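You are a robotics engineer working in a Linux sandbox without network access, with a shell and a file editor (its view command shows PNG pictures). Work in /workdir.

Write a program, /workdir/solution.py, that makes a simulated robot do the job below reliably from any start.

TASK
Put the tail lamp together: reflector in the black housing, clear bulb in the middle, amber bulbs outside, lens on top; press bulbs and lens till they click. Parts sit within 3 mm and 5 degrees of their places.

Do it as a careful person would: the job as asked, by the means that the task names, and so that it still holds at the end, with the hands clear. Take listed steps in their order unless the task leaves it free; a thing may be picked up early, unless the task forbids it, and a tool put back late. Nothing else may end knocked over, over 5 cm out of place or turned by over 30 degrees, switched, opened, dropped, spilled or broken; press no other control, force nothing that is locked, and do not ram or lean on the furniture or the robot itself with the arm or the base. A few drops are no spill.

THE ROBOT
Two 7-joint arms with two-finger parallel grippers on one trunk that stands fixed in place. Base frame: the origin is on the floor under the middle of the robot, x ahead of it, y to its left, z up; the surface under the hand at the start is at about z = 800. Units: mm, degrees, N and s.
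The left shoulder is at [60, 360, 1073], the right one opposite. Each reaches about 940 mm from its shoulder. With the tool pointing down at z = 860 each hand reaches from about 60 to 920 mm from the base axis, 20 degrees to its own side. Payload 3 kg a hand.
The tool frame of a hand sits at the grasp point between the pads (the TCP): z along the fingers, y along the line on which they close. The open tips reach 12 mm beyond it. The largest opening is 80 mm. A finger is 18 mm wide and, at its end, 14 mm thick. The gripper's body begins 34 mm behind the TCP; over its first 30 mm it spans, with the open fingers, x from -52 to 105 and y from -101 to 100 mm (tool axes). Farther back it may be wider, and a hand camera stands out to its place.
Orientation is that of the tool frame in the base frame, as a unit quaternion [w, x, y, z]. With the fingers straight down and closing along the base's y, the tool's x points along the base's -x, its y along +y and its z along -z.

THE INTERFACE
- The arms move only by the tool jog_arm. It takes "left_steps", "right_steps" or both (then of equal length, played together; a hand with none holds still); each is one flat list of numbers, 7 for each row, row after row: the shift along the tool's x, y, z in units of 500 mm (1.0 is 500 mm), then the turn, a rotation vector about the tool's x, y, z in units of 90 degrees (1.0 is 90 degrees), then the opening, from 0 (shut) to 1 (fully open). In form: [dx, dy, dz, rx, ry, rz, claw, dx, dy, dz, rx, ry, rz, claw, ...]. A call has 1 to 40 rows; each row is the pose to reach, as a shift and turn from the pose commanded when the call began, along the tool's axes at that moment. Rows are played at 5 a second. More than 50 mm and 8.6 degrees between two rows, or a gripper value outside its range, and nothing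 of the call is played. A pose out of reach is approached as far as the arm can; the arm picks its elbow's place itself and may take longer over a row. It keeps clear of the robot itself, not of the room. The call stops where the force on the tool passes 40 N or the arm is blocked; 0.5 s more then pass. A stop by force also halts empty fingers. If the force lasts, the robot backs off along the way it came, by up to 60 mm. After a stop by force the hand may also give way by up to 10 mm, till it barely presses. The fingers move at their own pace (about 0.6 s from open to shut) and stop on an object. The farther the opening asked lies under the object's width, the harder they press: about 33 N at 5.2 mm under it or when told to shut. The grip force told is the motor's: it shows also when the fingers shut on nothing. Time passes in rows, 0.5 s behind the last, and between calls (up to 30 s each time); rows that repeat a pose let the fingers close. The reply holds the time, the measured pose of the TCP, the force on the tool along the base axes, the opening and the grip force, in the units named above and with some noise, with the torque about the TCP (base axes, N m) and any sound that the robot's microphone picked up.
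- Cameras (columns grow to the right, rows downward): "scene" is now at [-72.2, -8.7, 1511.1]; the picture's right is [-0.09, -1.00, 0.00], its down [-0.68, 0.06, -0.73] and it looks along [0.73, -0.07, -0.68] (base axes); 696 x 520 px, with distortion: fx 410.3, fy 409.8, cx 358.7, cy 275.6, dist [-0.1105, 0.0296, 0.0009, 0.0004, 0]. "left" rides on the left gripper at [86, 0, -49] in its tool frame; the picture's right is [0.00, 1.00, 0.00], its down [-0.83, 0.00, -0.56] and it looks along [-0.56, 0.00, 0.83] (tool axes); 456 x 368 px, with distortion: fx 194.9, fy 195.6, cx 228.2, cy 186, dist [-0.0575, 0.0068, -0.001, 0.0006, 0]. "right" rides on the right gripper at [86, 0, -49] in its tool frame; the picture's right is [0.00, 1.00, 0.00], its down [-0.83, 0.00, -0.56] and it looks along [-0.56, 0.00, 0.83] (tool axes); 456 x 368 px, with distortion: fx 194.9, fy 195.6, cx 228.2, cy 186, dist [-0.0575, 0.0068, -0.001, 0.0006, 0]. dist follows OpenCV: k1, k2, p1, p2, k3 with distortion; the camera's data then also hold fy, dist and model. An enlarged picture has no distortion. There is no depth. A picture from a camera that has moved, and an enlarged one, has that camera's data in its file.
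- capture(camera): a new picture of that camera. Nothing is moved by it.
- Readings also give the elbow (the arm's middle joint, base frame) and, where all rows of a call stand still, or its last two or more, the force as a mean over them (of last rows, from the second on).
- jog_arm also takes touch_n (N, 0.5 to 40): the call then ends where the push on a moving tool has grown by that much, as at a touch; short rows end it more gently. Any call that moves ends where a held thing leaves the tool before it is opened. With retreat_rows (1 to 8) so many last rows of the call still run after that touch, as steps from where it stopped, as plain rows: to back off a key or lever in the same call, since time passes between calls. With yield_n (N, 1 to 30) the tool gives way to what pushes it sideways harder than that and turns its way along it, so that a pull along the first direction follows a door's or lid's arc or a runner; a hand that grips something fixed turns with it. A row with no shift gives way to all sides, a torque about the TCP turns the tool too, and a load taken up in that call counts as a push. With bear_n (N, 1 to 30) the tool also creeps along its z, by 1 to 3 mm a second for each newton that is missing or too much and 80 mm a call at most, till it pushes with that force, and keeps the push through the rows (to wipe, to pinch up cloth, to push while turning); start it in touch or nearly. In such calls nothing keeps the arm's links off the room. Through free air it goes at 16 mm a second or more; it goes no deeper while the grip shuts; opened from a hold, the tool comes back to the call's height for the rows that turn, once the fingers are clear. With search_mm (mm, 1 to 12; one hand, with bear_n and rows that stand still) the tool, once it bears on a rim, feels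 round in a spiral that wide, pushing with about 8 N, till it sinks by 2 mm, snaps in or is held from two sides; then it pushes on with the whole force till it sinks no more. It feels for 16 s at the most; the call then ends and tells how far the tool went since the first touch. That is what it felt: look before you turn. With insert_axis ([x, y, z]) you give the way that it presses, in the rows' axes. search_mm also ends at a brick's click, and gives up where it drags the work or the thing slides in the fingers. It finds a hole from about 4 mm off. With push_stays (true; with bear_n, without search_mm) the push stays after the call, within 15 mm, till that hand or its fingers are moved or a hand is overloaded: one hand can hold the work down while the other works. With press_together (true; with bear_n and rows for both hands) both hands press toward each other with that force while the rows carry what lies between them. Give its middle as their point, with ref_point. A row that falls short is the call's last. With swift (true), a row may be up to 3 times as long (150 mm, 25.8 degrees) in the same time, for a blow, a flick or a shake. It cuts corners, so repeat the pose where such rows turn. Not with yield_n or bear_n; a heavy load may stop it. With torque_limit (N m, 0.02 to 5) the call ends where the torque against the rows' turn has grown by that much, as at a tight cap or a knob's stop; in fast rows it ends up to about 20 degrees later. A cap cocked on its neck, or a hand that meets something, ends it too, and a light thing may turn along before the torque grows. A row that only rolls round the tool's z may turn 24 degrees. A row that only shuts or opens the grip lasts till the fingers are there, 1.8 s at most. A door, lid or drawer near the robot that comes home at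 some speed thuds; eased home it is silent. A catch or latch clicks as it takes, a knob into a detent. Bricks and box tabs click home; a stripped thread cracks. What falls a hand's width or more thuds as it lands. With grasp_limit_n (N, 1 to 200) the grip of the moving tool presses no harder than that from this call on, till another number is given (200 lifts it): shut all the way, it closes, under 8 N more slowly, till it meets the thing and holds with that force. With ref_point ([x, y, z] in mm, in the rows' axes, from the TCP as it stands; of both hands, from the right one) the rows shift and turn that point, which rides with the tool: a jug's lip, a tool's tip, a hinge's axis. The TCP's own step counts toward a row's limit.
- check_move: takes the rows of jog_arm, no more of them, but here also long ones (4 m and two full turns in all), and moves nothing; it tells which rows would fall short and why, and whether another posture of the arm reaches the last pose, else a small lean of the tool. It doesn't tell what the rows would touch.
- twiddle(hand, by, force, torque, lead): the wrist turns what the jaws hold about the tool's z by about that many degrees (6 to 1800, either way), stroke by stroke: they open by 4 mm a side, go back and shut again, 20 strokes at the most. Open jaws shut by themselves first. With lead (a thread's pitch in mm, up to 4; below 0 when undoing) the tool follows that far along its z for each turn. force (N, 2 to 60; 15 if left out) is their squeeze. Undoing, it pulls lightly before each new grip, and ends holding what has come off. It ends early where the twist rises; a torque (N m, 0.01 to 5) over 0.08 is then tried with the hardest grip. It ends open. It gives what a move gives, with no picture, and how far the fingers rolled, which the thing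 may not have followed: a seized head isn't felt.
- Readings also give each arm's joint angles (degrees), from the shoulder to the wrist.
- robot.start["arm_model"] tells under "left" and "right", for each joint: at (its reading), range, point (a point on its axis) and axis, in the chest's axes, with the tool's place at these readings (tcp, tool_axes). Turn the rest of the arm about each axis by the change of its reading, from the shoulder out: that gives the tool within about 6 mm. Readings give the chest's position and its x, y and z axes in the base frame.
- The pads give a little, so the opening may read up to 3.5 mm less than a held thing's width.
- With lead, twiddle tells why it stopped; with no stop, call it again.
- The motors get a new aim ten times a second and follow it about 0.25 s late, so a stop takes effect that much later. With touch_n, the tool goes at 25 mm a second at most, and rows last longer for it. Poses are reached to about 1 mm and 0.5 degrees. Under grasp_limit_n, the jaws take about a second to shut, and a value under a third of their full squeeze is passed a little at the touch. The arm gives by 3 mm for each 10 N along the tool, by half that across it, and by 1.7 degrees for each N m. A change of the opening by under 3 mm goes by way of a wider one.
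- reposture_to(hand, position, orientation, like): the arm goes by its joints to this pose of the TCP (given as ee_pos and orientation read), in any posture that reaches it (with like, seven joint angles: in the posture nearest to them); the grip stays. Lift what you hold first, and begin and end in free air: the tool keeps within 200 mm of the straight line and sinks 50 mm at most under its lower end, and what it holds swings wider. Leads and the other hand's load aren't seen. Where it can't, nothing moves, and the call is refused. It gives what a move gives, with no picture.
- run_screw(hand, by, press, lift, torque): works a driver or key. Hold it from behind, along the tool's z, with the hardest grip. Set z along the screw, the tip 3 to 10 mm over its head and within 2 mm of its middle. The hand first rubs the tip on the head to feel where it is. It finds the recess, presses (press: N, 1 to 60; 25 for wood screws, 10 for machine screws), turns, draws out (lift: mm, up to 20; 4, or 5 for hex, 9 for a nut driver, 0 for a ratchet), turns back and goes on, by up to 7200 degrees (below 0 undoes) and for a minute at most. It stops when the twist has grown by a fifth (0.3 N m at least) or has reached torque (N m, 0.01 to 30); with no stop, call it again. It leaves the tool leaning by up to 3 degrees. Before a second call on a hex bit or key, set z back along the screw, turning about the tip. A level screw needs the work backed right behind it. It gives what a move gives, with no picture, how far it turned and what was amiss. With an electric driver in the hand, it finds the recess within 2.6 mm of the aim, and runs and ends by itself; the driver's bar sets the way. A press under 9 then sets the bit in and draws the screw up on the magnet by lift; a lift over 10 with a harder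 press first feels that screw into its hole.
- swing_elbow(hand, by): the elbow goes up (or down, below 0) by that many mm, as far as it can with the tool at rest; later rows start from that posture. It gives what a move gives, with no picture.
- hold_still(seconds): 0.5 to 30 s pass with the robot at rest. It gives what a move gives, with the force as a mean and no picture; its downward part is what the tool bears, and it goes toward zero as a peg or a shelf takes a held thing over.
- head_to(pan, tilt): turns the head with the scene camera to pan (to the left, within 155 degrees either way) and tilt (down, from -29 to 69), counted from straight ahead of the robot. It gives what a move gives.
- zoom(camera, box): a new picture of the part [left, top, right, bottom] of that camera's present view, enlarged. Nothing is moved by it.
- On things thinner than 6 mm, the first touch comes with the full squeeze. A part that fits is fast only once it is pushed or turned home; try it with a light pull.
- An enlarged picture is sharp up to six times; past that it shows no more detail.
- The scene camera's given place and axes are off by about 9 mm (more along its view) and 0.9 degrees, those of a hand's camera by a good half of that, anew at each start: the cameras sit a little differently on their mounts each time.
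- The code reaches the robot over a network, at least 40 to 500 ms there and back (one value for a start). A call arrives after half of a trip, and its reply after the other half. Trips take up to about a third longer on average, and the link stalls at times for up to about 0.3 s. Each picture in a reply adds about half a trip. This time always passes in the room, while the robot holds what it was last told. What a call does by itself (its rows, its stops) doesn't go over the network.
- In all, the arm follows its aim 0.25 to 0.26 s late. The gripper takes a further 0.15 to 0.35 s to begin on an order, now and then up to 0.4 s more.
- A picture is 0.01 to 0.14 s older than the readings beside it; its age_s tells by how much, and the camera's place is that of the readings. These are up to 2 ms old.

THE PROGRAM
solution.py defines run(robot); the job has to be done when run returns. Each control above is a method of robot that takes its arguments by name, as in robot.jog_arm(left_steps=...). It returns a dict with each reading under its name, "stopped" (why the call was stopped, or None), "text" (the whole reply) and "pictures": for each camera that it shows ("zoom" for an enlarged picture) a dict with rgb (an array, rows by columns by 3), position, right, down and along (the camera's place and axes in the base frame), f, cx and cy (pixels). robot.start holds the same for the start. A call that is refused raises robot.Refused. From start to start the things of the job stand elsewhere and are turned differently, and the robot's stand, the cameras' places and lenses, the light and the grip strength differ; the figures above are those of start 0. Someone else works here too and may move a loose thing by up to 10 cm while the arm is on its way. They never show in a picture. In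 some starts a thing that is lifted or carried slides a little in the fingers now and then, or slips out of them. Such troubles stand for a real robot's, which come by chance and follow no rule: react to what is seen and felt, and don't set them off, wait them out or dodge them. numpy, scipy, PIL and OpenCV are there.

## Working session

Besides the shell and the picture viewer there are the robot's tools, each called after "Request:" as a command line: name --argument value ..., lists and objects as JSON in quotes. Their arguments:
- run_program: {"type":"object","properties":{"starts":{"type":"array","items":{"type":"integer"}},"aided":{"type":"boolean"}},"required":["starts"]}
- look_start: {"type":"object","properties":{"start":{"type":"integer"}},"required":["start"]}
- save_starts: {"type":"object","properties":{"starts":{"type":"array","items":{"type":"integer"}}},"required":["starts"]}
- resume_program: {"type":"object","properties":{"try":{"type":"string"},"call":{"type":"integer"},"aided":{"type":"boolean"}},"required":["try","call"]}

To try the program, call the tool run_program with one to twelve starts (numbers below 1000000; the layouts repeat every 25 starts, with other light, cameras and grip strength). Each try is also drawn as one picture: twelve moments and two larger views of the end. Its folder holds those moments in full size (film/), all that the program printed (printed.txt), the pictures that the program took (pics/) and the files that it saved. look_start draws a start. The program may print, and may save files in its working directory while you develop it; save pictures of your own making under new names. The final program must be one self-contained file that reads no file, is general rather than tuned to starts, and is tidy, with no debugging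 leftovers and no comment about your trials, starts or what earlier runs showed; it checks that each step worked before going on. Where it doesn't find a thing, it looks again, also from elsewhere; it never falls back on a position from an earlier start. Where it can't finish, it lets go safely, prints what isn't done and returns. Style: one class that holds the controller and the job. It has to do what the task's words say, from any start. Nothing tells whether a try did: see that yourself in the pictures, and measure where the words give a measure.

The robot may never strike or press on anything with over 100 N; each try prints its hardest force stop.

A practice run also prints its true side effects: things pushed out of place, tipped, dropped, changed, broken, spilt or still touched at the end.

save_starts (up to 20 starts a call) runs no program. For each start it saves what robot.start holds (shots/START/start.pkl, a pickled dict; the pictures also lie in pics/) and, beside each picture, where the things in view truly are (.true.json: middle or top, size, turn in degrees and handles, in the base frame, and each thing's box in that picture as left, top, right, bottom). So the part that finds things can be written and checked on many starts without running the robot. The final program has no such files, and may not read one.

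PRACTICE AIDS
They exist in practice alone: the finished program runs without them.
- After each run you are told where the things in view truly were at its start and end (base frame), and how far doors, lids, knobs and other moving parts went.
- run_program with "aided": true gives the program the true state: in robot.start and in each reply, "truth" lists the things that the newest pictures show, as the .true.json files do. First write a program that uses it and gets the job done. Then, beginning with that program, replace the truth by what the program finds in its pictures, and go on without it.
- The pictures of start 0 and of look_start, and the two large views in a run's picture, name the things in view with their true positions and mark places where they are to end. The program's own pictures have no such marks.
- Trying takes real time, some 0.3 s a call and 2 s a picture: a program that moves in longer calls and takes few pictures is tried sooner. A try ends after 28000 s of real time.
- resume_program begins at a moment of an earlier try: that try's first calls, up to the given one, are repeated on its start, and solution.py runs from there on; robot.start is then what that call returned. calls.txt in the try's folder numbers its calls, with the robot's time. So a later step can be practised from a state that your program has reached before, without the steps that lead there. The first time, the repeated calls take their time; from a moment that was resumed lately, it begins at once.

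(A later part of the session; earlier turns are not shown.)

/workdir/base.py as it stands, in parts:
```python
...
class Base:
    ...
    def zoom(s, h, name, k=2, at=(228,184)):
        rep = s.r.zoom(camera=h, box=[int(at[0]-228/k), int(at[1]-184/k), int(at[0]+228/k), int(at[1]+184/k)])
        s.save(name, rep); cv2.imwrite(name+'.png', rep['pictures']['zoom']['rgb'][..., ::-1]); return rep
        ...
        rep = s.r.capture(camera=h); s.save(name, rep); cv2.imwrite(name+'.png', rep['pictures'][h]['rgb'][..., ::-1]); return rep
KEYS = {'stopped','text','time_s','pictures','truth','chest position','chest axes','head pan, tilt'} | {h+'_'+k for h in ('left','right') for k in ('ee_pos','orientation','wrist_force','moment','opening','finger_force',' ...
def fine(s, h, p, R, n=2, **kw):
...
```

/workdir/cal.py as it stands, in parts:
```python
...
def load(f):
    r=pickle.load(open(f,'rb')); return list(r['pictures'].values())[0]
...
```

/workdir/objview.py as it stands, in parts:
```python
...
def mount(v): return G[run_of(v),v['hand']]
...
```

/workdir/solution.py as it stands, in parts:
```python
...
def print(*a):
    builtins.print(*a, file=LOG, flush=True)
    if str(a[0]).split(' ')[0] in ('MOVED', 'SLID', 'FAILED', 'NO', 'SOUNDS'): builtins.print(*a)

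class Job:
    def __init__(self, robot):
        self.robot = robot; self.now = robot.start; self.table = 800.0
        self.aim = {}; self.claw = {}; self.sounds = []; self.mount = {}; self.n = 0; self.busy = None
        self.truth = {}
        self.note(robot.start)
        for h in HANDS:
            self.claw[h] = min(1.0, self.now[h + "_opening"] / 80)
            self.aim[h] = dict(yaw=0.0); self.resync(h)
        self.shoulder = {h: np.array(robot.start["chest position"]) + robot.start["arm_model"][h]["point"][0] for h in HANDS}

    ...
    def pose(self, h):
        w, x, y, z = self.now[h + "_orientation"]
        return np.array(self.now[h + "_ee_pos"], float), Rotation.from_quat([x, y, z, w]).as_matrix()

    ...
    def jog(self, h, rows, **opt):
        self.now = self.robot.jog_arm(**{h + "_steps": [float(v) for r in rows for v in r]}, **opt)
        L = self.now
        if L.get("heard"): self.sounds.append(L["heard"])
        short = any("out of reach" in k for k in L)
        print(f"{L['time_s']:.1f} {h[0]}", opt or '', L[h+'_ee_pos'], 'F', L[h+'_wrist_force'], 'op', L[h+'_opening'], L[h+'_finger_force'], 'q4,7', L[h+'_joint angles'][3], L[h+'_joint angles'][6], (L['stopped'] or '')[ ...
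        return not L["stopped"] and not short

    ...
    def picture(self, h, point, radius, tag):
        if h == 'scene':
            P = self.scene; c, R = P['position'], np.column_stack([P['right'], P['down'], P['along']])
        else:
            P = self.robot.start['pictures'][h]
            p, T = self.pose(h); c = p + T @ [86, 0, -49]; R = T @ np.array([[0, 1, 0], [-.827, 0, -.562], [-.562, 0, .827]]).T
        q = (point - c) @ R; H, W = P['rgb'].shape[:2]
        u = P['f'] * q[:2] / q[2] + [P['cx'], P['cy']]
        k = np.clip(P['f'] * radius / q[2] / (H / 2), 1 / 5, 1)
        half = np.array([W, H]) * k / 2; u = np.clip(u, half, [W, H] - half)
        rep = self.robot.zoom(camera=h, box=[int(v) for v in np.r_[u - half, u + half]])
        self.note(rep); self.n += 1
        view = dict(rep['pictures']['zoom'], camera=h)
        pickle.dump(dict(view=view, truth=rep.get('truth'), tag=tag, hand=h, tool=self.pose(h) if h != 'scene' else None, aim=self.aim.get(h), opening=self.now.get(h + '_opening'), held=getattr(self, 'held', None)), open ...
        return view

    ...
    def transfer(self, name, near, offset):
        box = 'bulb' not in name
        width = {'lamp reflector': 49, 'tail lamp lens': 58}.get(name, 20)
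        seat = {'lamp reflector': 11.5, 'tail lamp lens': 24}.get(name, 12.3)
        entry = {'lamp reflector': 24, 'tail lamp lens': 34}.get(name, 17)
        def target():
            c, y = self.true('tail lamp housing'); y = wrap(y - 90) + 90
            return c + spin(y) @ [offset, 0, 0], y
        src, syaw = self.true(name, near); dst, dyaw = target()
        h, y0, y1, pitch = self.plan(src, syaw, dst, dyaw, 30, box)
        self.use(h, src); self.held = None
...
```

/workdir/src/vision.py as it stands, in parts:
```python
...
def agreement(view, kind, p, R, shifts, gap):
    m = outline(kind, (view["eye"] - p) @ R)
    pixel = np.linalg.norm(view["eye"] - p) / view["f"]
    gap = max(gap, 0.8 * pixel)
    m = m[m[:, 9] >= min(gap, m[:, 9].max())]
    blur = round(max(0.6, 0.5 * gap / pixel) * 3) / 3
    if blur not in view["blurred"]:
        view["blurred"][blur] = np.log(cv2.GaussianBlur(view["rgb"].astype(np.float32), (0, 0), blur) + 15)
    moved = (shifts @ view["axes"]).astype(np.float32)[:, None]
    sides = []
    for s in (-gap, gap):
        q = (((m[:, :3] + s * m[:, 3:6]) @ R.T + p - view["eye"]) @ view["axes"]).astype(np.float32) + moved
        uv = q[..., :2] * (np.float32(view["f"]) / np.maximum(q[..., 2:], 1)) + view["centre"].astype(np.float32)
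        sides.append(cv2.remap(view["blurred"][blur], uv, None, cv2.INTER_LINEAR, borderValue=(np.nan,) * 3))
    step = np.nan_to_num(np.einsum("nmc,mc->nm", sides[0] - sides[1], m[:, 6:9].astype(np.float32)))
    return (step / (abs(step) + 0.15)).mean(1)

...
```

```bash
cd /workdir && cat > src/lamp.py <<'EOF'
"""Puts the tail lamp together: reflector, three bulbs and lens go into the black housing.

Parts are found by matching outlines of their edges to the pictures. A part's pose is (p, R): the
middle of its foot, and its axes with x along its length and z up. Units are mm, degrees and N.
"""
import itertools

import cv2
import numpy as np
from scipy.optimize import least_squares
from scipy.spatial.transform import Rotation

HANDS = ("left", "right")
SIDE = {"left": 1, "right": -1}
UP = np.array([0.0, 0.0, 1.0])
TABLE = 800.0
REACH = 698.0      # longest usable stretch between shoulder and wrist
CARRY = 64.0       # height of a carried part's foot above the table
CLEAR = 900.0      # height at which the empty hand passes over everything
FLOOR = 8.0        # height of the housing's floor, on which the reflector sits

# width: between the jaws; grip: their force; rest: height of the foot where the part is picked;
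# entry: height of the foot as it meets the lamp; seat: height down to which the hand guides it.
BULB = dict(width=20, grip=15, rest=10, entry=17, seat=12.3)
PARTS = {
    "reflector": dict(width=49, grip=20, rest=0, entry=24, seat=11.5),
    "lens": dict(width=58, grip=20, rest=0, entry=34, seat=24),
    "clear": BULB,
    "amber": BULB,
}
BULBS = ("clear", "amber")
SURE = dict(housing=0.45, reflector=0.42, lens=0.28, clear=0.47, amber=0.47, slot=0.35)
NUDGES = ((0, 0), (0, 0), (0, 1), (0, -1), (1, 0), (-1, 0), (1, 1), (-1, -1), (1, -1), (-1, 1))

# How the inside of an edge differs from its outside, as weights on log(red, green, blue).
BRIGHT = np.array([1.0, 1.0, 1.0]) / 3
GREY = np.array([-1.0, 0.0, 1.0])
RED = np.array([0.6, -0.6, 0.0])
AMBER = np.array([1.5, -1.1, 0.35])


def spin(degrees):
    return Rotation.from_euler("z", degrees, degrees=True).as_matrix()


def heading(R):
    return np.degrees(np.arctan2(-R[0, 1], R[1, 1]))


def wrap(angle, period=180):
    return (angle + period / 2) % period - period / 2


def unit(v):
    return v / np.linalg.norm(v)


def apart(a, b):
    return np.linalg.norm(a[:2] - b[:2])


def circle(count):
    angles = np.arange(count) * 2 * np.pi / count
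    return np.c_[np.cos(angles), np.sin(angles), np.zeros(count)]


def tool_axes(yaw, pitch):
    """Fingers down, turned by yaw; a positive pitch leans them away from the camera's side."""
    return Rotation.from_euler("yz", [180 - pitch, yaw], degrees=True).as_matrix()


class TailLampJob:
    def __init__(self, robot):
        self.robot = robot
        self.now = robot.start
        self.sounds = []
        self.aim = {}
        self.claw = {}
        self.shoulder = {}
        self.camera = {}
        for hand in HANDS:
            self.resync(hand, 0)
            self.claw[hand] = min(1.0, self.now[hand + "_opening"] / 80)
            self.shoulder[hand] = np.add(self.now["chest position"], self.now["arm_model"][hand]["point"][0])
            p, R = self.pose(hand)
            view = self.as_view(self.now["pictures"][hand], np.zeros(6))
            self.camera[hand] = dict(view, eye=R.T @ (view["eye"] - p), axes=R.T @ view["axes"])
        self.mount = {}
        self.table = dict(left=TABLE, right=TABLE, scene=TABLE)
        self.skew = np.zeros(3)
        self.shapes = self.make_shapes()
        self.hand = "right"
        self.held = None
        self.known = {}
        self.fitted = []

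    # ---- Moving

    def pose(self, hand):
        w, x, y, z = self.now[hand + "_orientation"]
        return np.array(self.now[hand + "_ee_pos"], float), Rotation.from_quat([x, y, z, w]).as_matrix()

    @staticmethod
    def angles(R, near):
        """Yaw (the turn nearest to `near`) and pitch of tool axes."""
        yaw = near + wrap(heading(R) - near, 360)
        return yaw, np.degrees(np.arctan2(R[:, 2] @ spin(yaw)[:, 0], -R[2, 2]))

    def resync(self, hand, near):
        p, R = self.pose(hand)
        yaw, pitch = self.angles(R, near)
        self.aim[hand] = dict(p=p, R=R, yaw=yaw, pitch=pitch)

    def jog(self, rows, **options):
        self.now = self.robot.jog_arm(**{self.hand + "_steps": [float(v) for row in rows for v in row]}, **options)
        self.sounds += [sound for sound in ("pop", "snap") if sound in str(self.now.get("heard"))]
        return not self.now["stopped"] and not any("out of reach" in key for key in self.now)

    def move(self, p, yaw=None, pitch=None, step=40.0, **options):
        """Straight move of the working hand; tells whether it got there."""
        aim = self.aim[self.hand]
        start = np.r_[aim["p"], aim["yaw"], aim["pitch"]]
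        goal = np.r_[p, aim["yaw"] if yaw is None else yaw, aim["pitch"] if pitch is None else pitch]
        way = goal - start
        count = int(np.ceil(max(1, np.linalg.norm(way[:3]) / step, np.linalg.norm(way[3:]) / 7.5)))
        for leg in np.array_split(np.linspace(start, goal, count + 1)[1:], (count + 21) // 22):
            aim = self.aim[self.hand]
            rows = [[*(aim["R"].T @ (q[:3] - aim["p"]) / 500),
                     *(Rotation.from_matrix(aim["R"].T @ tool_axes(*q[3:])).as_rotvec(degrees=True) / 90),
                     self.claw[self.hand]] for q in leg]
            end = leg[-1]
            if not self.jog(rows + rows[-1:], **options):
                self.resync(self.hand, (aim["yaw"] + end[3]) / 2)
                return False
            self.aim[self.hand] = dict(p=end[:3], R=tool_axes(*end[3:]), yaw=end[3], pitch=end[4])
        return True

    def shift(self, way, **options):
        return self.move(self.aim[self.hand]["p"] + way, **options)

    def settle(self, p, yaw=None, pitch=None, **options):
        """Moves, then works off the error that the play in the joints leaves."""
        if not self.move(p, yaw, pitch, **options):
            return False
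        for _ in range(4):
            aim = self.aim[self.hand]
            at, R = self.pose(self.hand)
            turn = Rotation.from_matrix(R @ aim["R"].T).as_rotvec()
            if apart(at, p) < 0.45 and abs(at[2] - p[2]) < 0.8 and abs(turn[2]) < np.radians(0.25):
                break
            aim["p"] = p + 0.6 * (at - p)
            aim["R"] = Rotation.from_rotvec(0.6 * turn).as_matrix() @ aim["R"]
            if not self.move(p, **options):
                return False
        return True

    def jaws(self, width, **options):
        self.claw[self.hand] = min(1.0, width / 80)
        self.jog([[0] * 6 + [self.claw[self.hand]]], **options)

    def rise(self, height=CLEAR):
        below = height - self.aim[self.hand]["p"][2]
        return below < 1 or self.shift(below * UP, step=15)

    def travel(self, p, yaw, pitch, step=40.0):
        """Goes to a pose in free air, or as near to it as the arm reaches."""
        p = np.array(p, float)
        inward = unit((self.shoulder[self.hand] - p) * [1, 1, 0])
        for _ in range(60):
            if self.stretch(self.hand, p, yaw, pitch) < REACH + 4:
                break
            p += 5 * inward
        return self.rise(min(CLEAR, p[2])) and self.move(p, yaw, pitch, step)

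    def park(self):
        self.rise(CLEAR + 30)
        self.travel([380, 400 * SIDE[self.hand], 1090], 0, 0)

    def use(self, hand):
        if hand != self.hand:
            self.park()
            self.hand = hand
        if hand not in self.mount:
            self.calibrate()

    def bearing(self, hand, p):
        way = p - self.shoulder[hand]
        return np.degrees(np.arctan2(way[1], way[0]))

    def stretch(self, hand, p, yaw, pitch):
        """Distance that the upper arm and forearm must span for this pose."""
        along = spin(yaw) @ [np.sin(np.radians(pitch)), 0, -np.cos(np.radians(pitch))]
        span = self.shoulder[hand] - (p - 207 * along)
        return np.hypot(np.linalg.norm(np.cross(span, along)) - 88, span @ along)

    # ---- Outlines of the parts

    @staticmethod
    def edges(points, normals, colour, breadth):
        """Rows of point, outward normal, colour step and the widest gap at which the step shows."""
        rows = np.empty((len(points), 10))
        rows[:, :3], rows[:, 3:6], rows[:, 6:9], rows[:, 9] = points, normals, colour, breadth
        return rows

    def make_shapes(self):
        def line(a, b, normal, colour, breadth, count):
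            return self.edges(np.linspace(a, b, count), normal, colour, breadth)

        def frame(x, hx, hy, z, colour, breadth, corner, counts):
            lx, ly = hx - corner, hy - corner
            return np.vstack(
                [line((x - lx, s * hy, z), (x + lx, s * hy, z), (0, s, 0), colour, breadth, counts[0]) for s in (1, -1)]
                + [line((x + s * hx, -ly, z), (x + s * hx, ly, z), (s, 0, 0), colour, breadth, counts[1]) for s in (1, -1)])

        def wire(a, b, across, colour, count):
            across = np.array(across)
            return np.vstack([line(a + s * across, b + s * across, s * unit(across), colour, 1, count) for s in (1, -1)])

        def stem(wedge, filament):
            return np.vstack([frame(0, 8.05, 2.5, 9.1, wedge, 1, 0.8, (10, 3)),
                              wire((-3.5, 0, 25.8), (3.5, 0, 25.8), (0, 0.5, 0), filament, 6)]
                             + [wire((s * 3.27, 0, 13.1), (s * 3.9, 0, 23.8), (0.35, 0, 0), filament, 5) for s in (1, -1)])

        cells = (-50, 0, 50)
        pale = GREY + 0.5 * BRIGHT
        arc = np.linspace(0, np.pi / 2, 10)
        profile = np.r_[np.c_[10 * np.sin(arc), 14.6 - 7.2 * np.cos(arc)], np.c_[10 * np.sin(arc), 32.5 + 8.6 * np.cos(arc)]]
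        return dict(
            housing=np.vstack([frame(0, 80, 29.1, 23.7, GREY - 0.3 * BRIGHT, 9, 7, (14, 6)),
                               frame(0, 75.8, 24.9, 23.7, -BRIGHT, 2.5, 4, (14, 6))]
                              + [self.edges(12.15 * circle(16) + (x, 0, 17.1), circle(16), BRIGHT, 9) for x in cells]
                              + [frame(x, 8, 2.55, 17.1, -BRIGHT, 2.5, 1.5, (4, 2)) for x in cells]),
            slot=frame(0, 8, 2.55, 17.1, -BRIGHT, 2.5, 1.2, (8, 4)),
            reflector=np.vstack([frame(0, 75.55, 24.55, 26, GREY + 0.3 * BRIGHT, 9, 4, (20, 10))]
                                + [frame(x, 23.2, 22.35, 26, -BRIGHT, 2.5, 6, (5, 6)) for x in cells]),
            lens=np.vstack([frame(0, 27.4, 28.4, 31, RED, 9, 3, (10, 14))]
                           + [line((s * 32, t * 28.9, 31), (s * 72, t * 28.9, 31), (0, t, 0), pale, 9, 7)
                              for s in (1, -1) for t in (1, -1)]
                           + [line((s * 79.8, -21, 31), (s * 79.8, 21, 31), (s, 0, 0), pale, 9, 7) for s in (1, -1)]),
            clear=stem(GREY + 2 * BRIGHT, -2 * BRIGHT),
            amber=stem((-4, 2, 0), (-3, 0, 0)),
            glass=np.vstack([radius * circle(48) + z * UP for radius, z in profile]))

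    def outline(self, kind, eye):
        """The edges of a part that show from `eye`, all in the part's own axes."""
        rows = self.shapes[kind]
        if kind == "lens":
            rows = rows.copy()
            wall_shows = ((eye - rows[:, :3]) * rows[:, 3:6]).sum(1) > 0
            on_wall = (rows[:, 3] == 0) | (abs(rows[:, 0]) > 70)
            rows[wall_shows & on_wall, 2] = 0
        elif kind in BULBS:
            glass = self.shapes["glass"]
            sight = unit(25 * UP - eye)
            across = unit(np.cross(sight, [0.6, 0.8, 0.01]))
            normals = circle(40)[:, :2] @ [across, np.cross(sight, across)]
            rays = (glass - eye) / ((glass - eye) @ sight)[:, None]
            contour = glass[np.argmax(rays @ normals.T, 0)]
            rows = np.vstack([rows, self.edges(contour, normals, GREY + BRIGHT if kind == "clear" else AMBER, 9)])
        return rows

    # ---- Pictures and matching

    @staticmethod
    def as_view(picture, mount):
        """A picture with its camera's place corrected by `mount` (shift and turn in camera axes)."""
        axes = Rotation.from_matrix(np.column_stack([picture["right"], picture["down"], picture["along"]])).as_matrix()
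        return dict(rgb=picture["rgb"], f=picture["f"], centre=np.array([picture["cx"], picture["cy"]]), logs={},
                    eye=picture["position"] + axes @ mount[:3], picture=picture,
                    axes=axes @ Rotation.from_rotvec(mount[3:], degrees=True).as_matrix())

    @staticmethod
    def project(view, points):
        q = (points - view["eye"]) @ view["axes"]
        return view["f"] * q[..., :2] / np.maximum(q[..., 2:], 1) + view["centre"]

    @staticmethod
    def log_colours(view, blur):
        if blur not in view["logs"]:
            view["logs"][blur] = np.log(cv2.GaussianBlur(view["rgb"].astype(np.float32), (0, 0), blur) + 15)
        return view["logs"][blur]

    def picture(self, point, radius, camera=None):
        """An enlarged picture of the surroundings of a point, by default from the working hand."""
        camera = camera or self.hand
        whole = self.camera[camera]
        if camera in HANDS:
            p, R = self.pose(camera)
            whole = dict(whole, eye=p + R @ whole["eye"], axes=R @ whole["axes"])
        size = np.array(whole["rgb"].shape[1::-1])
        depth = max(20, (point - whole["eye"]) @ whole["axes"][:, 2])
        half = size * np.clip(whole["f"] * radius / depth / size[1], 0.1, 0.5)
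        middle = np.clip(self.project(whole, point), half, size - half)
        reply = self.robot.zoom(camera=camera, box=[int(v) for v in np.r_[middle - half, middle + half]])
        return dict(self.as_view(reply["pictures"]["zoom"], self.mount.get(camera, np.zeros(6))), camera=camera)

    def agreement(self, view, kind, p, R, shifts, gap):
        """For each shift of the pose: how well the colours step across the edges, from -1 to 1."""
        pixel = np.linalg.norm(view["eye"] - p) / view["f"]
        gap = max(gap, 0.8 * pixel)
        rows = self.outline(kind, (view["eye"] - p) @ R)
        rows = rows[rows[:, 9] >= min(gap, rows[:, 9].max())]
        colours = self.log_colours(view, round(max(0.6, 0.5 * gap / pixel) * 3) / 3)
        moved = (shifts @ view["axes"]).astype(np.float32)[:, None]
        sides = []
        for offset in (-gap, gap):
            points = (rows[:, :3] + offset * rows[:, 3:6]) @ R.T + p
            q = ((points - view["eye"]) @ view["axes"]).astype(np.float32) + moved
            pixels = q[..., :2] * (np.float32(view["f"]) / np.maximum(q[..., 2:], 1)) + view["centre"].astype(np.float32)
            sides.append(cv2.remap(colours, pixels, None, cv2.INTER_LINEAR, borderValue=(np.nan,) * 3))
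        step = np.nan_to_num(np.einsum("nmc,mc->nm", sides[0] - sides[1], rows[:, 6:9].astype(np.float32)))
        return (step / (abs(step) + 0.15)).mean(1)

    def match(self, view, kind, p, R, reach, turn=(0, 0, 0), gap=2.0, tries=1, axes=np.eye(3), lift=UP):
        """The best poses within `reach` along and `turn` about the axes, as (score, p, R), best first.

        A grid of mesh `gap` gives the seeds, which then climb. The third shift runs along `lift`.
        """
        limits = np.r_[reach, turn].astype(float)
        scale = np.r_[1, 1, 1, [7.0 if kind in BULBS else 1.0] * 3]
        slide = np.column_stack([axes[:, 0], axes[:, 1], lift])

        def place(x):
            return p + slide @ x[:3], axes @ Rotation.from_euler("xyz", x[3:], degrees=True).as_matrix() @ axes.T @ R

        def rate(ticks, mesh):
            shifts, turns = np.array(list(itertools.product(*ticks[:3]))), np.array(list(itertools.product(*ticks[3:])))
            middle = shifts.mean(0)
            table = np.array([self.agreement(view, kind, *place(np.r_[middle, t]), (shifts - middle) @ slide.T, mesh) for t in turns])
            return np.c_[shifts, turns[table.argmax(0)]], table.max(0)

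        seeds, rough = rate([np.linspace(-l, l, 2 * int(np.ceil(l / s / gap)) + 1) for l, s in zip(limits, scale)], gap)
        found = []
        for _ in range(tries):
            x, step = seeds[rough.argmax()], 0.6 * gap
            rough[np.linalg.norm(seeds[:, :3] - x[:3], axis=1) < 15] = -1
            for _ in range(40):
                ticks = [np.clip(c + step * s * np.array([0, -1, 1]), -l, l) if l else [0] for c, s, l in zip(x, scale, limits)]
                near, scores = rate(ticks, np.clip(2 * step, 0.4, gap))
                if np.allclose(x, near[scores.argmax()]):
                    step /= 2
                x = near[scores.argmax()]
                if step < 0.06:
                    break
            found.append((float(scores.max()), *place(x)))
        return sorted(found, key=lambda f: -f[0])

    def amber_spots(self, view, height):
        """Middles of the amber patches of about a bulb's size, taken to lie at this height."""
        r, g, b = np.moveaxis(self.log_colours(view, 0.7), -1, 0)
        mask = (r - g > 0.35) & (g - b > 0.4) & (r - b > 1.15)
        _, _, boxes, middles = cv2.connectedComponentsWithStats(mask.astype(np.uint8))
        spots = []
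        for box, middle in zip(boxes[1:], middles[1:]):
            ray = view["axes"] @ np.r_[(middle - view["centre"]) / view["f"], 1]
            depth = (height - view["eye"][2]) / ray[2]
            if depth > 0 and 130 < box[4] * (depth / view["f"]) ** 2 < 1500:
                spots.append(view["eye"] + depth * ray)
        return spots

    # ---- Finding things

    def model(self, thing):
        """The outline that stands for a thing, and the height of its foot."""
        if thing != "lamp":
            return thing, PARTS[thing]["rest"]
        return ("reflector", FLOOR) if self.fitted else ("housing", 0)

    def socket(self, offset):
        p, R = self.known["lamp"]
        return np.r_[(p + offset * R[:, 0])[:2], self.table[self.hand]], R

    def in_lamp(self, p, margin):
        return any(apart(p, self.socket(offset)[0]) < margin for kind, offset in self.fitted if kind in BULBS)

    def recognise(self, view, thing, p, R, reach):
        """The pose of a thing within `reach` of p, or None."""
        kind, rest = self.model(thing)
        p = np.r_[p[:2], self.table[view["camera"]] + rest]
        if kind in BULBS:
            found = [self.match(view, kind, q, R, (2, 2, 0), (0, 0, 90), gap=0.8)[0]
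                     for _, q, _ in self.match(view, kind, p, R, (reach, reach, 0), gap=3, tries=5)]
            found = [f for f in found if f[0] > SURE[kind] and not self.in_lamp(f[1], 20)]
            found.sort(key=lambda f: apart(f[1], p) if kind == "amber" else -f[0])
        else:
            found = self.match(view, kind, p, R, (reach, reach, 0), (0, 0, 90), gap=6 if reach > 150 else 4.5, tries=5)
            found += self.match(view, kind, p, R, (6, 6, 0), (0, 0, 4))
            found = sorted((f for f in found if f[0] > SURE[kind]), key=lambda f: -f[0])
        if not found:
            return None
        return found[0][1], spin(heading(R) + wrap(heading(found[0][2]) - heading(R)))

    def measure(self, thing, reach=65, radius=115):
        """Looks for a thing about its last known place from where the hand is, and notes its pose."""
        p, R = self.known[thing]
        seen = self.recognise(self.picture(p + 20 * UP, radius), thing, p, R, reach)
        if seen:
            self.known[thing] = seen
        return seen is not None

    def bulb_in_row(self, view, kind):
        """From afar: the amber bulb farthest to the right, or the clear one in line with the amber ones."""
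        spots = [p - 23 * UP for p in self.amber_spots(view, TABLE + 33)]
        spots = sorted((p for p in spots if 400 < p[0] < 1000 and not self.in_lamp(p + self.skew, 30)), key=lambda p: p[1])
        row = self.known.get("amber", (None, spin(90)))[1]
        if len(spots) > 1:
            row = spin(np.degrees(np.arctan2(*(spots[1] - spots[0])[1::-1])))
        if not spots or kind == "amber":
            return (spots[0], row) if spots else None
        middle = np.mean(spots[:2], 0)
        score, p, _ = self.match(self.picture(middle, 130, view["camera"]), kind, middle, row, (110, 6, 0), gap=3, tries=4, axes=row)[0]
        return (p, row) if score > 0.4 else None

    def survey(self, thing):
        """Looks over the table with the head's camera, from several directions if need be."""
        for pan, centre in ((-6, (680, -60)), (14, (680, 220)), (-26, (640, -360))):
            if self.now["head pan, tilt"] != [pan, 42]:
                self.now = self.robot.head_to(pan=pan, tilt=42)
                self.camera["scene"] = self.as_view(self.robot.capture(camera="scene")["pictures"]["scene"], np.zeros(6))
            view = self.picture(np.r_[centre, TABLE], 290, "scene")
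            if thing in BULBS:
                seen = self.bulb_in_row(view, thing)
            else:
                seen = self.recognise(view, thing, np.r_[centre, TABLE], self.known.get(thing, (None, spin(90)))[1], 330)
            if seen:
                self.known[thing] = (seen[0] + self.skew, seen[1])
                return True
        return False

    def look_from(self, point, turn, pitch, distance):
        """Aims the hand's camera at a point; with no turn, it looks away from the shoulder."""
        yaw = self.bearing(self.hand, point) - SIDE[self.hand] * turn
        camera = self.camera[self.hand]
        p = point - tool_axes(yaw, pitch) @ (camera["eye"] + distance * camera["axes"][:, 2])
        self.travel(np.r_[p[:2], max(p[2], CLEAR)], yaw, pitch)

    def search(self, thing):
        """Finds a thing anew: from above its last place, with the head, then by sweeping the table."""
        if thing in self.known and self.hand in self.mount:
            turn = SIDE[self.hand] * (self.bearing(self.hand, self.known[thing][0]) - self.aim[self.hand]["yaw"])
            for turn in (np.clip(turn, 0, 180), 120):
                self.look_from(self.known[thing][0], turn, -turn / 6, 260)
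                if self.measure(thing, 135, 170):
                    return
        if self.aim[self.hand]["p"][0] > 400:
            self.park()
        if self.survey(thing):
            return
        for y, x in itertools.product((-80, 120, -280), (600, 780)):
            spot = np.array([x, y, TABLE])
            self.look_from(spot, 150, -25, 280)
            seen = self.recognise(self.picture(spot, 170), thing, spot, spin(90), 135)
            if seen:
                self.known[thing] = seen
                return
        raise RuntimeError(f"the {thing} was not found")

    def calibrate(self):
        """Finds how the hand's camera sits on its mount, and the table's height, from six looks at the lamp."""
        kind, rest = self.model("lamp")
        self.jaws(80)
        for _ in range(4):
            surveyed = self.known["lamp"][0]
            views = []
            for turn, pitch, distance in ((10, 5, 280), (10, 5, 180), (120, -20, 170), (120, -20, 280), (185, -30, 280), (185, -30, 170)):
                p, R = self.known["lamp"]
                self.look_from(p + 20 * UP, turn, pitch, distance)
                view = self.picture(p + 20 * UP, 110 if views else 150)
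                seen = self.recognise(view, "lamp", p, R, 120)
                if seen:
                    views = [v for v in views if apart(v[1], seen[0]) < 25] + [(view["picture"], *seen)]
                    self.known["lamp"] = seen
            x, misfit = self.solve_mount(kind, TABLE + rest, views) if len(views) >= 5 else (None, np.inf)
            if misfit < 0.7:
                if not self.mount and apart(x[6:9], surveyed) < 55:
                    self.skew = (x[6:9] - surveyed) * [1, 1, 0]
                    self.known = {thing: (p + self.skew, R) for thing, (p, R) in self.known.items()}
                self.mount[self.hand], self.table[self.hand] = x[:6], x[8] - rest
                self.known["lamp"] = x[6:9], spin(x[9])
                return
            if not views:
                self.search("lamp")
        raise RuntimeError(f"the {self.hand} hand's camera could not be calibrated")

    def solve_mount(self, kind, height, views):
        """The mount correction and lamp pose (x, y, z, yaw) on which all views agree, and their misfit in mm."""
        x = np.r_[np.zeros(6), np.mean([p for _, p, _ in views], 0), heading(views[0][2])]
        for first in (True, False, False):
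            sightings = []
            for picture, p, R in views:
                view = self.as_view(picture, x[:6])
                if not first:
                    _, p, R = self.match(view, kind, x[6:9], spin(x[9]), (4, 4, 0), (0, 0, 1), gap=1.5)[0]
                _, p, R = self.match(view, kind, p, R, (3, 3, 18 if first else 3), (0, 0, 1), gap=1.5, lift=unit(view["eye"] - p))[0]
                points = self.shapes[kind][:, :3]
                R = spin(x[9] + wrap(heading(R) - x[9]))
                weight = np.linalg.norm(view["eye"] - p) / view["f"] / np.sqrt(len(points))
                sightings.append((picture, self.project(view, points @ R.T + p), weight))

            def errors(x):
                placed = points @ spin(x[9]).T + x[6:9]
                seen = [(self.project(self.as_view(picture, x[:6]), placed) - pixels).ravel() * weight for picture, pixels, weight in sightings]
                return np.concatenate(seen + [0.15 * np.r_[x[:6], x[8] - height] / [4, 4, 8, 0.4, 0.4, 0.4, 1]])

            fit = least_squares(errors, x)
            x = fit.x
        return x, np.sqrt(2 * fit.cost / len(views))

    # ---- Picking

    @staticmethod
    def grasp_point(kind, p, yaw, pitch):
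        """Where the TCP takes a part: so high that the fingertips stay above the lamp when it is seated."""
        if kind in BULBS:
            return p + (23 + 9 * abs(np.sin(np.radians(pitch)))) * UP - 12 * tool_axes(yaw, pitch)[:, 2]
        return p + 26 * UP

    def strain(self, hand, p, yaw, pitch, tops):
        """How far a pose lies beyond the arm's reach or the wrist's turn, or dips the gripper's body onto `tops`."""
        stretch = max(self.stretch(hand, p + z * UP, yaw, pitch) for z in (0, 50))
        turn = SIDE[hand] * (yaw - self.bearing(hand, p))
        q = (tops - p) @ tool_axes(yaw, pitch)
        under = (q[:, 0] > -60) & (q[:, 0] < 113) & (abs(q[:, 1]) < 108)
        dip = np.max(-30 - q[under, 2], initial=0)
        return max(0, stretch - 680) + 5 * max(0, stretch - REACH) + 5 * max(0, -195 - turn, turn - 105) + 3 * dip

    def plan(self, kind, offset):
        """Hand, yaw and pitch of the grip that suits both the part's place and its seat."""
        (source, S), (target, T) = self.known[kind], self.socket(offset)
        target = target + PARTS[kind]["seat"] * UP
        tops = [self.socket(o)[0] + 49 * UP for k, o in self.fitted if k in BULBS]
        if "amber" in self.known:
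            p, row = self.known["clear" if kind == "clear" else "amber"]
            tops += [p + 44 * n * row[:, 0] + 41 * UP for n in range(-2, 3)]
        tops = np.reshape(tops, (-1, 3))
        options = []
        for hand in HANDS:
            if kind in BULBS:
                facing = wrap(heading(S) + 90) - 180 * SIDE[hand]
                grips = [(facing + off, pitch, 0.2 * abs(off)) for off in range(-40, 41, 5) for pitch in range(-35, -10, 5)]
            else:
                grips = [(wrap(heading(S)) + half, pitch, 0) for half in (-180, 0, 180) for pitch in (0, 10, -10, -20, -30)]
            for yaw, pitch, cost in grips:
                cost += abs(pitch) + 8 * (hand != self.hand)
                cost += 2 * self.strain(hand, self.grasp_point(kind, source, yaw, pitch), yaw, pitch, tops)
                for half in (0,) if kind in BULBS else (-180, 0, 180):
                    end = yaw + wrap(heading(T) - heading(S)) + half
                    strain = self.strain(hand, self.grasp_point(kind, target, end, pitch), end, pitch, tops)
                    options.append((cost + 2 * strain + 0.05 * abs(end - yaw) + 0.03 * abs(end + 90 * SIDE[hand]), hand, yaw, pitch, end))
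        return min(options)[1:]

    def approach(self, kind, yaw, pitch, along):
        """Lowers the open jaws round a part, looking on the way; False if it is not where it was."""
        for height, play in ((70, 12), (30, 3), (0, 3)):
            p, R = self.known[kind]
            tcp = self.grasp_point(kind, p + along * R[:, 0], yaw, pitch) + height * UP
            if height == 70:
                self.travel(np.r_[tcp[:2], max(CLEAR, tcp[2])], yaw, pitch)
            elif not (self.move(tcp, yaw, step=20) if height else self.settle(tcp, yaw, step=10, touch_n=4)):
                self.snags += 1
                return False
            if not self.measure(kind, *((65, 115) if kind not in BULBS else (50, 75) if height else (10, 35))):
                self.rise()
                self.search(kind)
                return False
            turned = wrap(heading(self.known[kind][1]) - heading(R))
            if apart(p, self.known[kind][0]) > play or (kind not in BULBS and abs(turned) > play):
                return False
            yaw += 0 if kind in BULBS else turned
        return True

    def pick(self, kind, offset):
        """Takes a part and notes how it sits in the hand."""
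        part = PARTS[kind]
        self.snags = 0
        if kind not in self.known:
            self.search(kind)
        for _ in range(12):
            hand, yaw, pitch, end = self.plan(kind, offset)
            self.use(hand)
            room, along = (10, 0) if kind in BULBS else ((16, 0), (7, 0), (7, 18), (7, -18))[self.snags % 4]
            self.jaws(part["width"] + room)
            if self.approach(kind, yaw, pitch, along):
                self.jaws(0, grasp_limit_n=part["grip"])
                if abs(self.now[hand + "_opening"] - part["width"]) < 4 and self.measure(kind, 10, 35 if kind in BULBS else 115):
                    (p, R), (tcp, axes) = self.known[kind], self.pose(hand)
                    self.held = dict(kind=kind, p=axes.T @ (p - tcp), R=axes.T @ R, end=end, home=dict(self.aim[hand]))
                    return
                self.jaws(part["width"] + room)
            self.rise()
        raise RuntimeError(f"the {kind} part could not be picked")

    # ---- Carrying and fitting

    def held_pose(self):
        tcp, axes = self.pose(self.hand)
        return tcp + axes @ self.held["p"], axes @ self.held["R"]

    def holding(self):
        return self.now[self.hand + "_opening"] > PARTS[self.held["kind"]]["width"] - 5

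    def slid(self):
        """Looks at the held part; if it has slid in the fingers, notes how it sits now."""
        kind = self.held["kind"]
        p, R = self.held_pose()
        tcp, tool = self.pose(self.hand)
        axes = spin(heading(tool))
        view = self.picture(p + 20 * UP, 32 if kind in BULBS else 110)
        before = self.match(view, kind, p, R, (0.5, 0.5, 0.5), gap=0.5, axes=axes)[0][0]
        if kind in BULBS:
            _, q, Q = self.match(view, kind, p, R, (8, 1.5, 10), gap=1.5, axes=axes)[0]
            score, q, Q = self.match(view, kind, q, Q, (3, 1, 3), (0, 11, 40), gap=0.8, axes=axes)[0]
        else:
            score, q, Q = self.match(view, kind, p, R, (12, 1.5, 10), (0, 8, 2), axes=axes)[0]
        if score < before + 0.07:
            return False
        self.held.update(p=tool.T @ (q - tcp), R=tool.T @ Q)
        return True

    def grip_for(self, offset, height, nudge=(0, 0)):
        """TCP, yaw and pitch that put the held part's foot at a height above its seat."""
        p, R = self.socket(offset)
        poses = [self.angles(spin(half) @ R @ self.held["R"].T, self.held["end"]) for half in (0, 180)]
        yaw, pitch = min(poses, key=lambda pose: abs(pose[0] - self.held["end"]))
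        return p + R @ np.r_[nudge, height] - tool_axes(yaw, pitch) @ self.held["p"], yaw, pitch

    def sight_lamp(self, offset):
        """Measures the lamp past the held part until two looks agree."""
        bulb = self.held["kind"] in BULBS
        for attempt in range(8):
            before = self.known["lamp"][0]
            tcp, yaw, pitch = self.grip_for(offset, CARRY)
            ahead, aside = spin(yaw)[:, 0], spin(yaw)[:, 1]
            aside = aside * np.sign(aside @ (self.shoulder[self.hand] - tcp))
            if attempt in (3, 6):
                self.travel(tcp + 150 * UP + 120 * aside, yaw, pitch, step=25)
            else:
                self.travel(tcp + (15 * ahead if bulb else 125 * aside + 40 * UP), yaw, pitch, step=25)
            if not self.holding():
                return
            if not self.measure("lamp", 135, 115 if attempt < 3 else 200):
                if attempt == 6:
                    self.search("lamp")
            elif apart(before, self.known["lamp"][0]) < 6 and attempt not in (3, 6):
                return
        raise RuntimeError("the lamp was not found")

    def centre_on_slot(self, offset):
        """Corrects the lamp's place by the slot itself, as the reflector has some play in the housing."""
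        p, R = self.socket(offset)
        score, q, _ = self.match(self.picture(p + 17 * UP, 35), "slot", p, R, (2.5, 2.5, 0), gap=1)[0]
        if score > SURE["slot"]:
            self.known["lamp"] = self.known["lamp"][0] + q - p, R

    def lower_in(self, offset):
        """Carries the held part to the lamp and lowers it into its seat; False if it was lost on the way."""
        kind = self.held["kind"]
        part = PARTS[kind]
        for nudge in NUDGES:
            self.rise(self.table[self.hand] + CARRY + self.pose(self.hand)[0][2] - self.held_pose()[0][2])
            if self.holding():
                self.sight_lamp(offset)
            if not self.holding():
                return False
            if kind in BULBS:
                self.centre_on_slot(offset)
            self.slid()
            if not (self.move(*self.grip_for(offset, CARRY), step=25)
                    and self.move(*self.grip_for(offset, part["entry"] + 10), step=10, touch_n=4)):
                continue
            self.slid()
            if not self.settle(*self.grip_for(offset, part["entry"] + 2.5, nudge), step=5, touch_n=4):
                continue
            self.shift((part["seat"] - part["entry"] - 2.5) * UP, step=1.5, touch_n=4)
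            if self.holding() and self.held_pose()[0][2] < self.table[self.hand] + part["seat"] + 2.5:
                return True
        raise RuntimeError(f"the {kind} part does not go into its seat")

    def let_go(self):
        self.jaws(PARTS[self.held["kind"]]["width"] + 14)
        self.held = None

    def clicked(self):
        return self.sounds[-1:] == ["snap"]

    def press(self):
        """Pushes down in small steps until the click."""
        for _ in range(8):
            if self.clicked() or self.now[self.hand + "_wrist_force"][2] > 22:
                break
            self.shift(-1.5 * UP, step=0.75)

    def press_bulb(self, offset):
        """Presses a bulb home with the shut fingertips."""
        for _ in range(3):
            self.shift(30 * UP, step=15)
            if self.clicked():
                return
            self.measure("lamp", 10)
            self.jaws(0)
            touch = self.socket(offset)[0] + 40 * UP - 22 * self.aim[self.hand]["R"][:, 2]
            self.settle(touch + 6 * UP, step=10, touch_n=4)
            if not self.shift(-10 * UP, step=1.5, touch_n=3):
                self.press()

    def sits_in_lamp(self, kind, height):
        """Whether the reflector or the lens is seen level at its height over the housing."""
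        p, R = self.socket(0)
        self.shift(60 * UP, step=15)
        view = self.picture(p + 30 * UP, 110)
        score, q, Q = self.match(view, kind, p + height * UP, R, (8, 8, 8), (0, 6, 4), axes=R)[0]
        return score > SURE[kind] and abs(q[2] - p[2] - height) < 3 and Q[2, 2] > np.cos(np.radians(3))

    def fit(self, kind, offset):
        """Brings one part into the lamp and checks that it sits there."""
        for _ in range(4):
            self.pick(kind, offset)
            self.sounds = []
            if not self.lower_in(offset):
                self.let_go()
                self.rise()
                self.search(kind)
                continue
            if kind == "lens":
                self.press()
            self.let_go()
            if kind in BULBS:
                self.press_bulb(offset)
                done = self.clicked()
            else:
                done = self.sits_in_lamp(kind, FLOOR if kind == "reflector" else 24) and (kind == "reflector" or self.clicked())
            self.rise()
            if done:
                self.fitted.append((kind, offset))
                return
            self.search(kind)
        raise RuntimeError(f"the {kind} part does not stay in the lamp")

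    def put_back(self):
        """Sets a part that is still held down where it was taken."""
        home = self.held["home"]
        if self.holding():
            self.travel(home["p"] + CARRY * UP, home["yaw"], home["pitch"], step=25)
            self.move(home["p"], step=5, touch_n=4)
        self.let_go()

    def run(self):
        steps = (("reflector", 0), ("clear", 0), ("amber", -50), ("amber", 50), ("lens", 0))
        try:
            for self.hand in HANDS:
                self.park()
            for thing in ("lamp", "reflector", "amber", "clear", "lens"):
                self.search(thing)
            self.use("right")
            for kind, offset in steps:
                self.fit(kind, offset)
        except (RuntimeError, self.robot.Refused) as trouble:
            print(f"Stopped: {trouble}. Not fitted:", ", ".join(kind for kind, _ in steps[len(self.fitted):]))
            if self.held:
                self.put_back()
        else:
            print("The tail lamp is together.")
        self.park()


def run(robot):
    TailLampJob(robot).run()
EOF
cat > src/dev.py <<'EOF'


import pickle, time, traceback
LOG = open('log.txt', 'w')
np.set_printoptions(suppress=True, precision=2, linewidth=200)
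def log(*a): print(*a, file=LOG, flush=True)
def short(v):
    if isinstance(v, np.ndarray): return f'yaw{heading(v):.1f}' if v.shape == (3, 3) else str(v.round(2))
    if isinstance(v, (tuple, list)): return '(' + ' '.join(short(x) for x in v[:10]) + ')'
    if isinstance(v, dict): return 'view'
    if isinstance(v, (float, np.floating)): return f'{v:.2f}'
    return str(v)

class Dev(TailLampJob):
    n = 0; calls = 0; stack = []; events = []; truth = None
    def jog(self, rows, **opt):
        ok = super().jog(rows, **opt); L = self.now; h = self.hand; self.calls += 1
        log(f"    {L['time_s']:.1f} {h[0]}", opt or '', L[h+'_ee_pos'], 'F', L[h+'_wrist_force'], 'M', L[h+'_moment'], 'op', L[h+'_opening'], L[h+'_finger_force'], 'q47', L[h+'_joint angles'][3], L[h+'_joint angles'][6], (L['stopped'] or '')[:200 if L['stopped'] and 'as much as' not in L['stopped'] else 40], L.get('heard', ''), [v for k, v in L.items() if 'out of reach' in k] or '')
        if L['stopped'] and 'as much as' not in L['stopped']: self.events.append('STOP ' + L['stopped'][:80])
        if any('out of reach' in k for k in L): self.events.append('REACH')
        if L.get('heard') and L['heard'] != 'snap': self.events.append(L['heard'])
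        return ok
    def picture(self, point, radius, camera=None):
        v = super().picture(point, radius, camera); self.n += 1; h = v['camera']
        tag = '_'.join(self.stack[-2:]).replace(' ', '')
        d = dict(view={k: x for k, x in v.items() if k not in ('rgb', 'logs')}, tag=tag, hand=h, tool=self.pose(self.hand), aim=self.aim.get(h), known=dict(self.known), held=self.held and dict(self.held), fitted=list(self.fitted), table=dict(self.table), mount=dict(self.mount), truth=self.robot.truth)
        pickle.dump(d, open(f'w{self.n:03d}_{tag}.pkl', 'wb')); log('    pic', self.n, tag)
        return v
    def match(self, view, kind, *a, **k):
        f = super().match(view, kind, *a, **k)
        if self.stack[-1].split(':')[0] != 'solve_mount' and not (kind in BULBS and a[2] == (2, 2, 0) and f[0][0] < 0.3):
            log('      match', kind, a[2], short(f[0]), f'tilt{np.degrees(np.arccos(min(1, f[0][2][2, 2]))):.1f}', [round(x[0], 2) for x in f[1:] if apart(x[1], f[0][1]) > 8][:2])
        return f

def traced(name):
    f = getattr(TailLampJob, name)
    def g(self, *a, **k):
        self.stack.append(name + (':' + a[0] if a and isinstance(a[0], str) else ''))
        log('>', name, short([x for x in a if not isinstance(x, list)]))
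        try: r = f(self, *a, **k)
        finally: self.stack.pop()
        if r is not None: log('<', name, short(r))
        if name == 'slid' and r:
            p, R = self.held_pose(); self.events.append('slid ' + self.held['kind']); log('   held', self.held['p'], short(R))
        if name == 'pick': log('   held', self.held['p'], short(self.held_pose()[1]), self.aim[self.hand]['yaw'])
        if name == 'search' and self.mount: self.events.append('search ' + a[0])
        if name == 'sight_lamp':
            self.sights = getattr(self, 'sights', 0) + 1
            if self.sights > 1: self.events.append('retry ' + self.held['kind'])
        if name == 'pick': self.sights = 0
        return r
    setattr(Dev, name, g)
for name in 'fit pick plan approach lower_in sight_lamp slid centre_on_slot press_bulb press sits_in_lamp search survey calibrate solve_mount put_back'.split(): traced(name)

class Spy:
    truth = None
    def __init__(self, robot): self.r = robot; self.start = robot.start; self.Refused = robot.Refused; self.count = 0
    def __getattr__(self, name):
        f = getattr(self.r, name)
        def g(**k):
            rep = f(**k); self.count += 1
            if name == 'zoom': self.truth = rep.pop('truth', None)
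            return rep
        return g

def run(robot):
    job = Dev(Spy(robot)); t = time.process_time()
    try: job.run()
    except Exception: log(traceback.format_exc()); print(traceback.format_exc()[-600:])
    print(job.events, f"t={job.now['time_s']:.0f} cpu={time.process_time() - t:.0f} pics={job.n}")
EOF
cat > build.sh <<'EOF'
#!/bin/sh
cd /workdir; cat src/lamp.py src/dev.py > solution.py; python -m py_compile solution.py
EOF
chmod +x build.sh; ./build.sh; python - <<'EOF'
import pickle
s=pickle.load(open('shots/0/start.pkl','rb')); print(s.keys(), s['head pan, tilt'], type(s['pictures']['left']['position']))
EOF
grep -n "head" runs/014_start100/calls.txt | head
```

```text
dict_keys(['stopped', 'text', 'time_s', 'left_ee_pos', 'left_orientation', 'left_wrist_force', 'left_moment', 'left_opening', 'left_finger_force', 'left_joint angles', 'left_elbow', 'right_ee_pos', 'right_orientation', 'right_wrist_force', 'right_moment', 'right_opening', 'right_finger_force', 'right_joint angles', 'right_elbow', 'chest position', 'chest axes', 'head pan, tilt', 'pictures', 'arm_model']) [-5.4, 43.0] <class 'numpy.ndarray'>
3:3 5.8 s head_to
```

```bash
cd /workdir && python - <<'EOF'
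s=open('src/lamp.py').read()
s=s.replace('''            if self.now["head pan, tilt"] != [pan, 42]:
                self.now =''','''            if pan != self.pan:
                self.pan, self.now = pan,''').replace('''        self.hand = "right"
        self.held = None''','''        self.hand = "right"
        self.pan = None
        self.held = None
        self.snags = 0''')
open('src/lamp.py','w').write(s)
EOF
./build.sh; grep -n "self.pan" solution.py
```

```text
93:        self.pan = None
419:            if pan != self.pan:
420:                self.pan, self.now = pan, self.robot.head_to(pan=pan, tilt=42)
```

Request:
run_program --starts '[0]' --aided true

```text
start 0: the program ran to its end; ended at 331 s after 208 calls; force stops 0; side effects: none; picture: runs/015_start0/film.png
truly, at the start (base frame, mm): tail lamp housing middle [746.0, -118.0, 812.0], turned -94.0 degrees; lamp reflector middle [610.0, -29.0, 813.0], turned -155.0 degrees; amber bulb middle [812.0, 66.0, 830.0], turned -88.0 degrees; clear bulb middle [813.0, 22.0, 830.0], turned -88.0 degrees; amber bulb middle [810.0, 110.0, 830.0], turned -88.0 degrees; tail lamp lens middle [612.0, -200.0, 815.0], turned -112.0 degrees; bulb block middle [812.0, 66.0, 809.0], turned -88.0 degrees; used spark plug middle [840.0, -251.0, 810.0], turned -102.0 degrees; new spark plug middle [840.0, -303.0, 810.0], turned -82.0 degrees; long engine bolt middle [839.0, -110.0, 808.0], turned -80.0 degrees
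truly, at the end (base frame, mm): tail lamp housing middle [746.0, -119.0, 812.0], turned -95.0 degrees; lamp reflector middle [745.0, -119.0, 821.0], turned -95.0 degrees; amber bulb middle [812.0, 66.0, 830.0], turned -88.0 degrees; clear bulb middle [746.0, -119.0, 829.0], turned -95.0 degrees; amber bulb middle [810.0, 110.0, 830.0], turned -88.0 degrees; tail lamp lens middle [612.0, -200.0, 815.0], turned -112.0 degrees
truly, parts that move: vice jaw slides from 0 (shut) to 60 (open) mm: 36 at the start, 36 to 36 on the way, 36 at the end; vice handle turns from 0 (shut) to 5400 (open) degrees: 3240 at the start, 3240 to 3240 on the way, 3240 at the end; battery pack latch turns from 0 (shut) to 14 (open) degrees: -0 at the start, -0 to -0 on the way, -0 at the end; spark plug tester button slides from 0 (shut) to 3 (open) mm: -0 at the start, -0 to -0 on the way, -0 at the end; contact arm of the spark plug tester turns from 0 (shut) to 108 (open) degrees: 108 at the start, 108 to 108 on the way, 108 at the end
Stopped: the amber part could not be picked. Not fitted: amber, amber, lens
['slid reflector', 'search amber', 'search amber', 'search amber', 'search amber', 'search amber', 'search amber', 'search amber', 'search amber', 'search amber', 'search amber', 'search amber', 'search amber'] t=331 cpu=49 pics=77
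```

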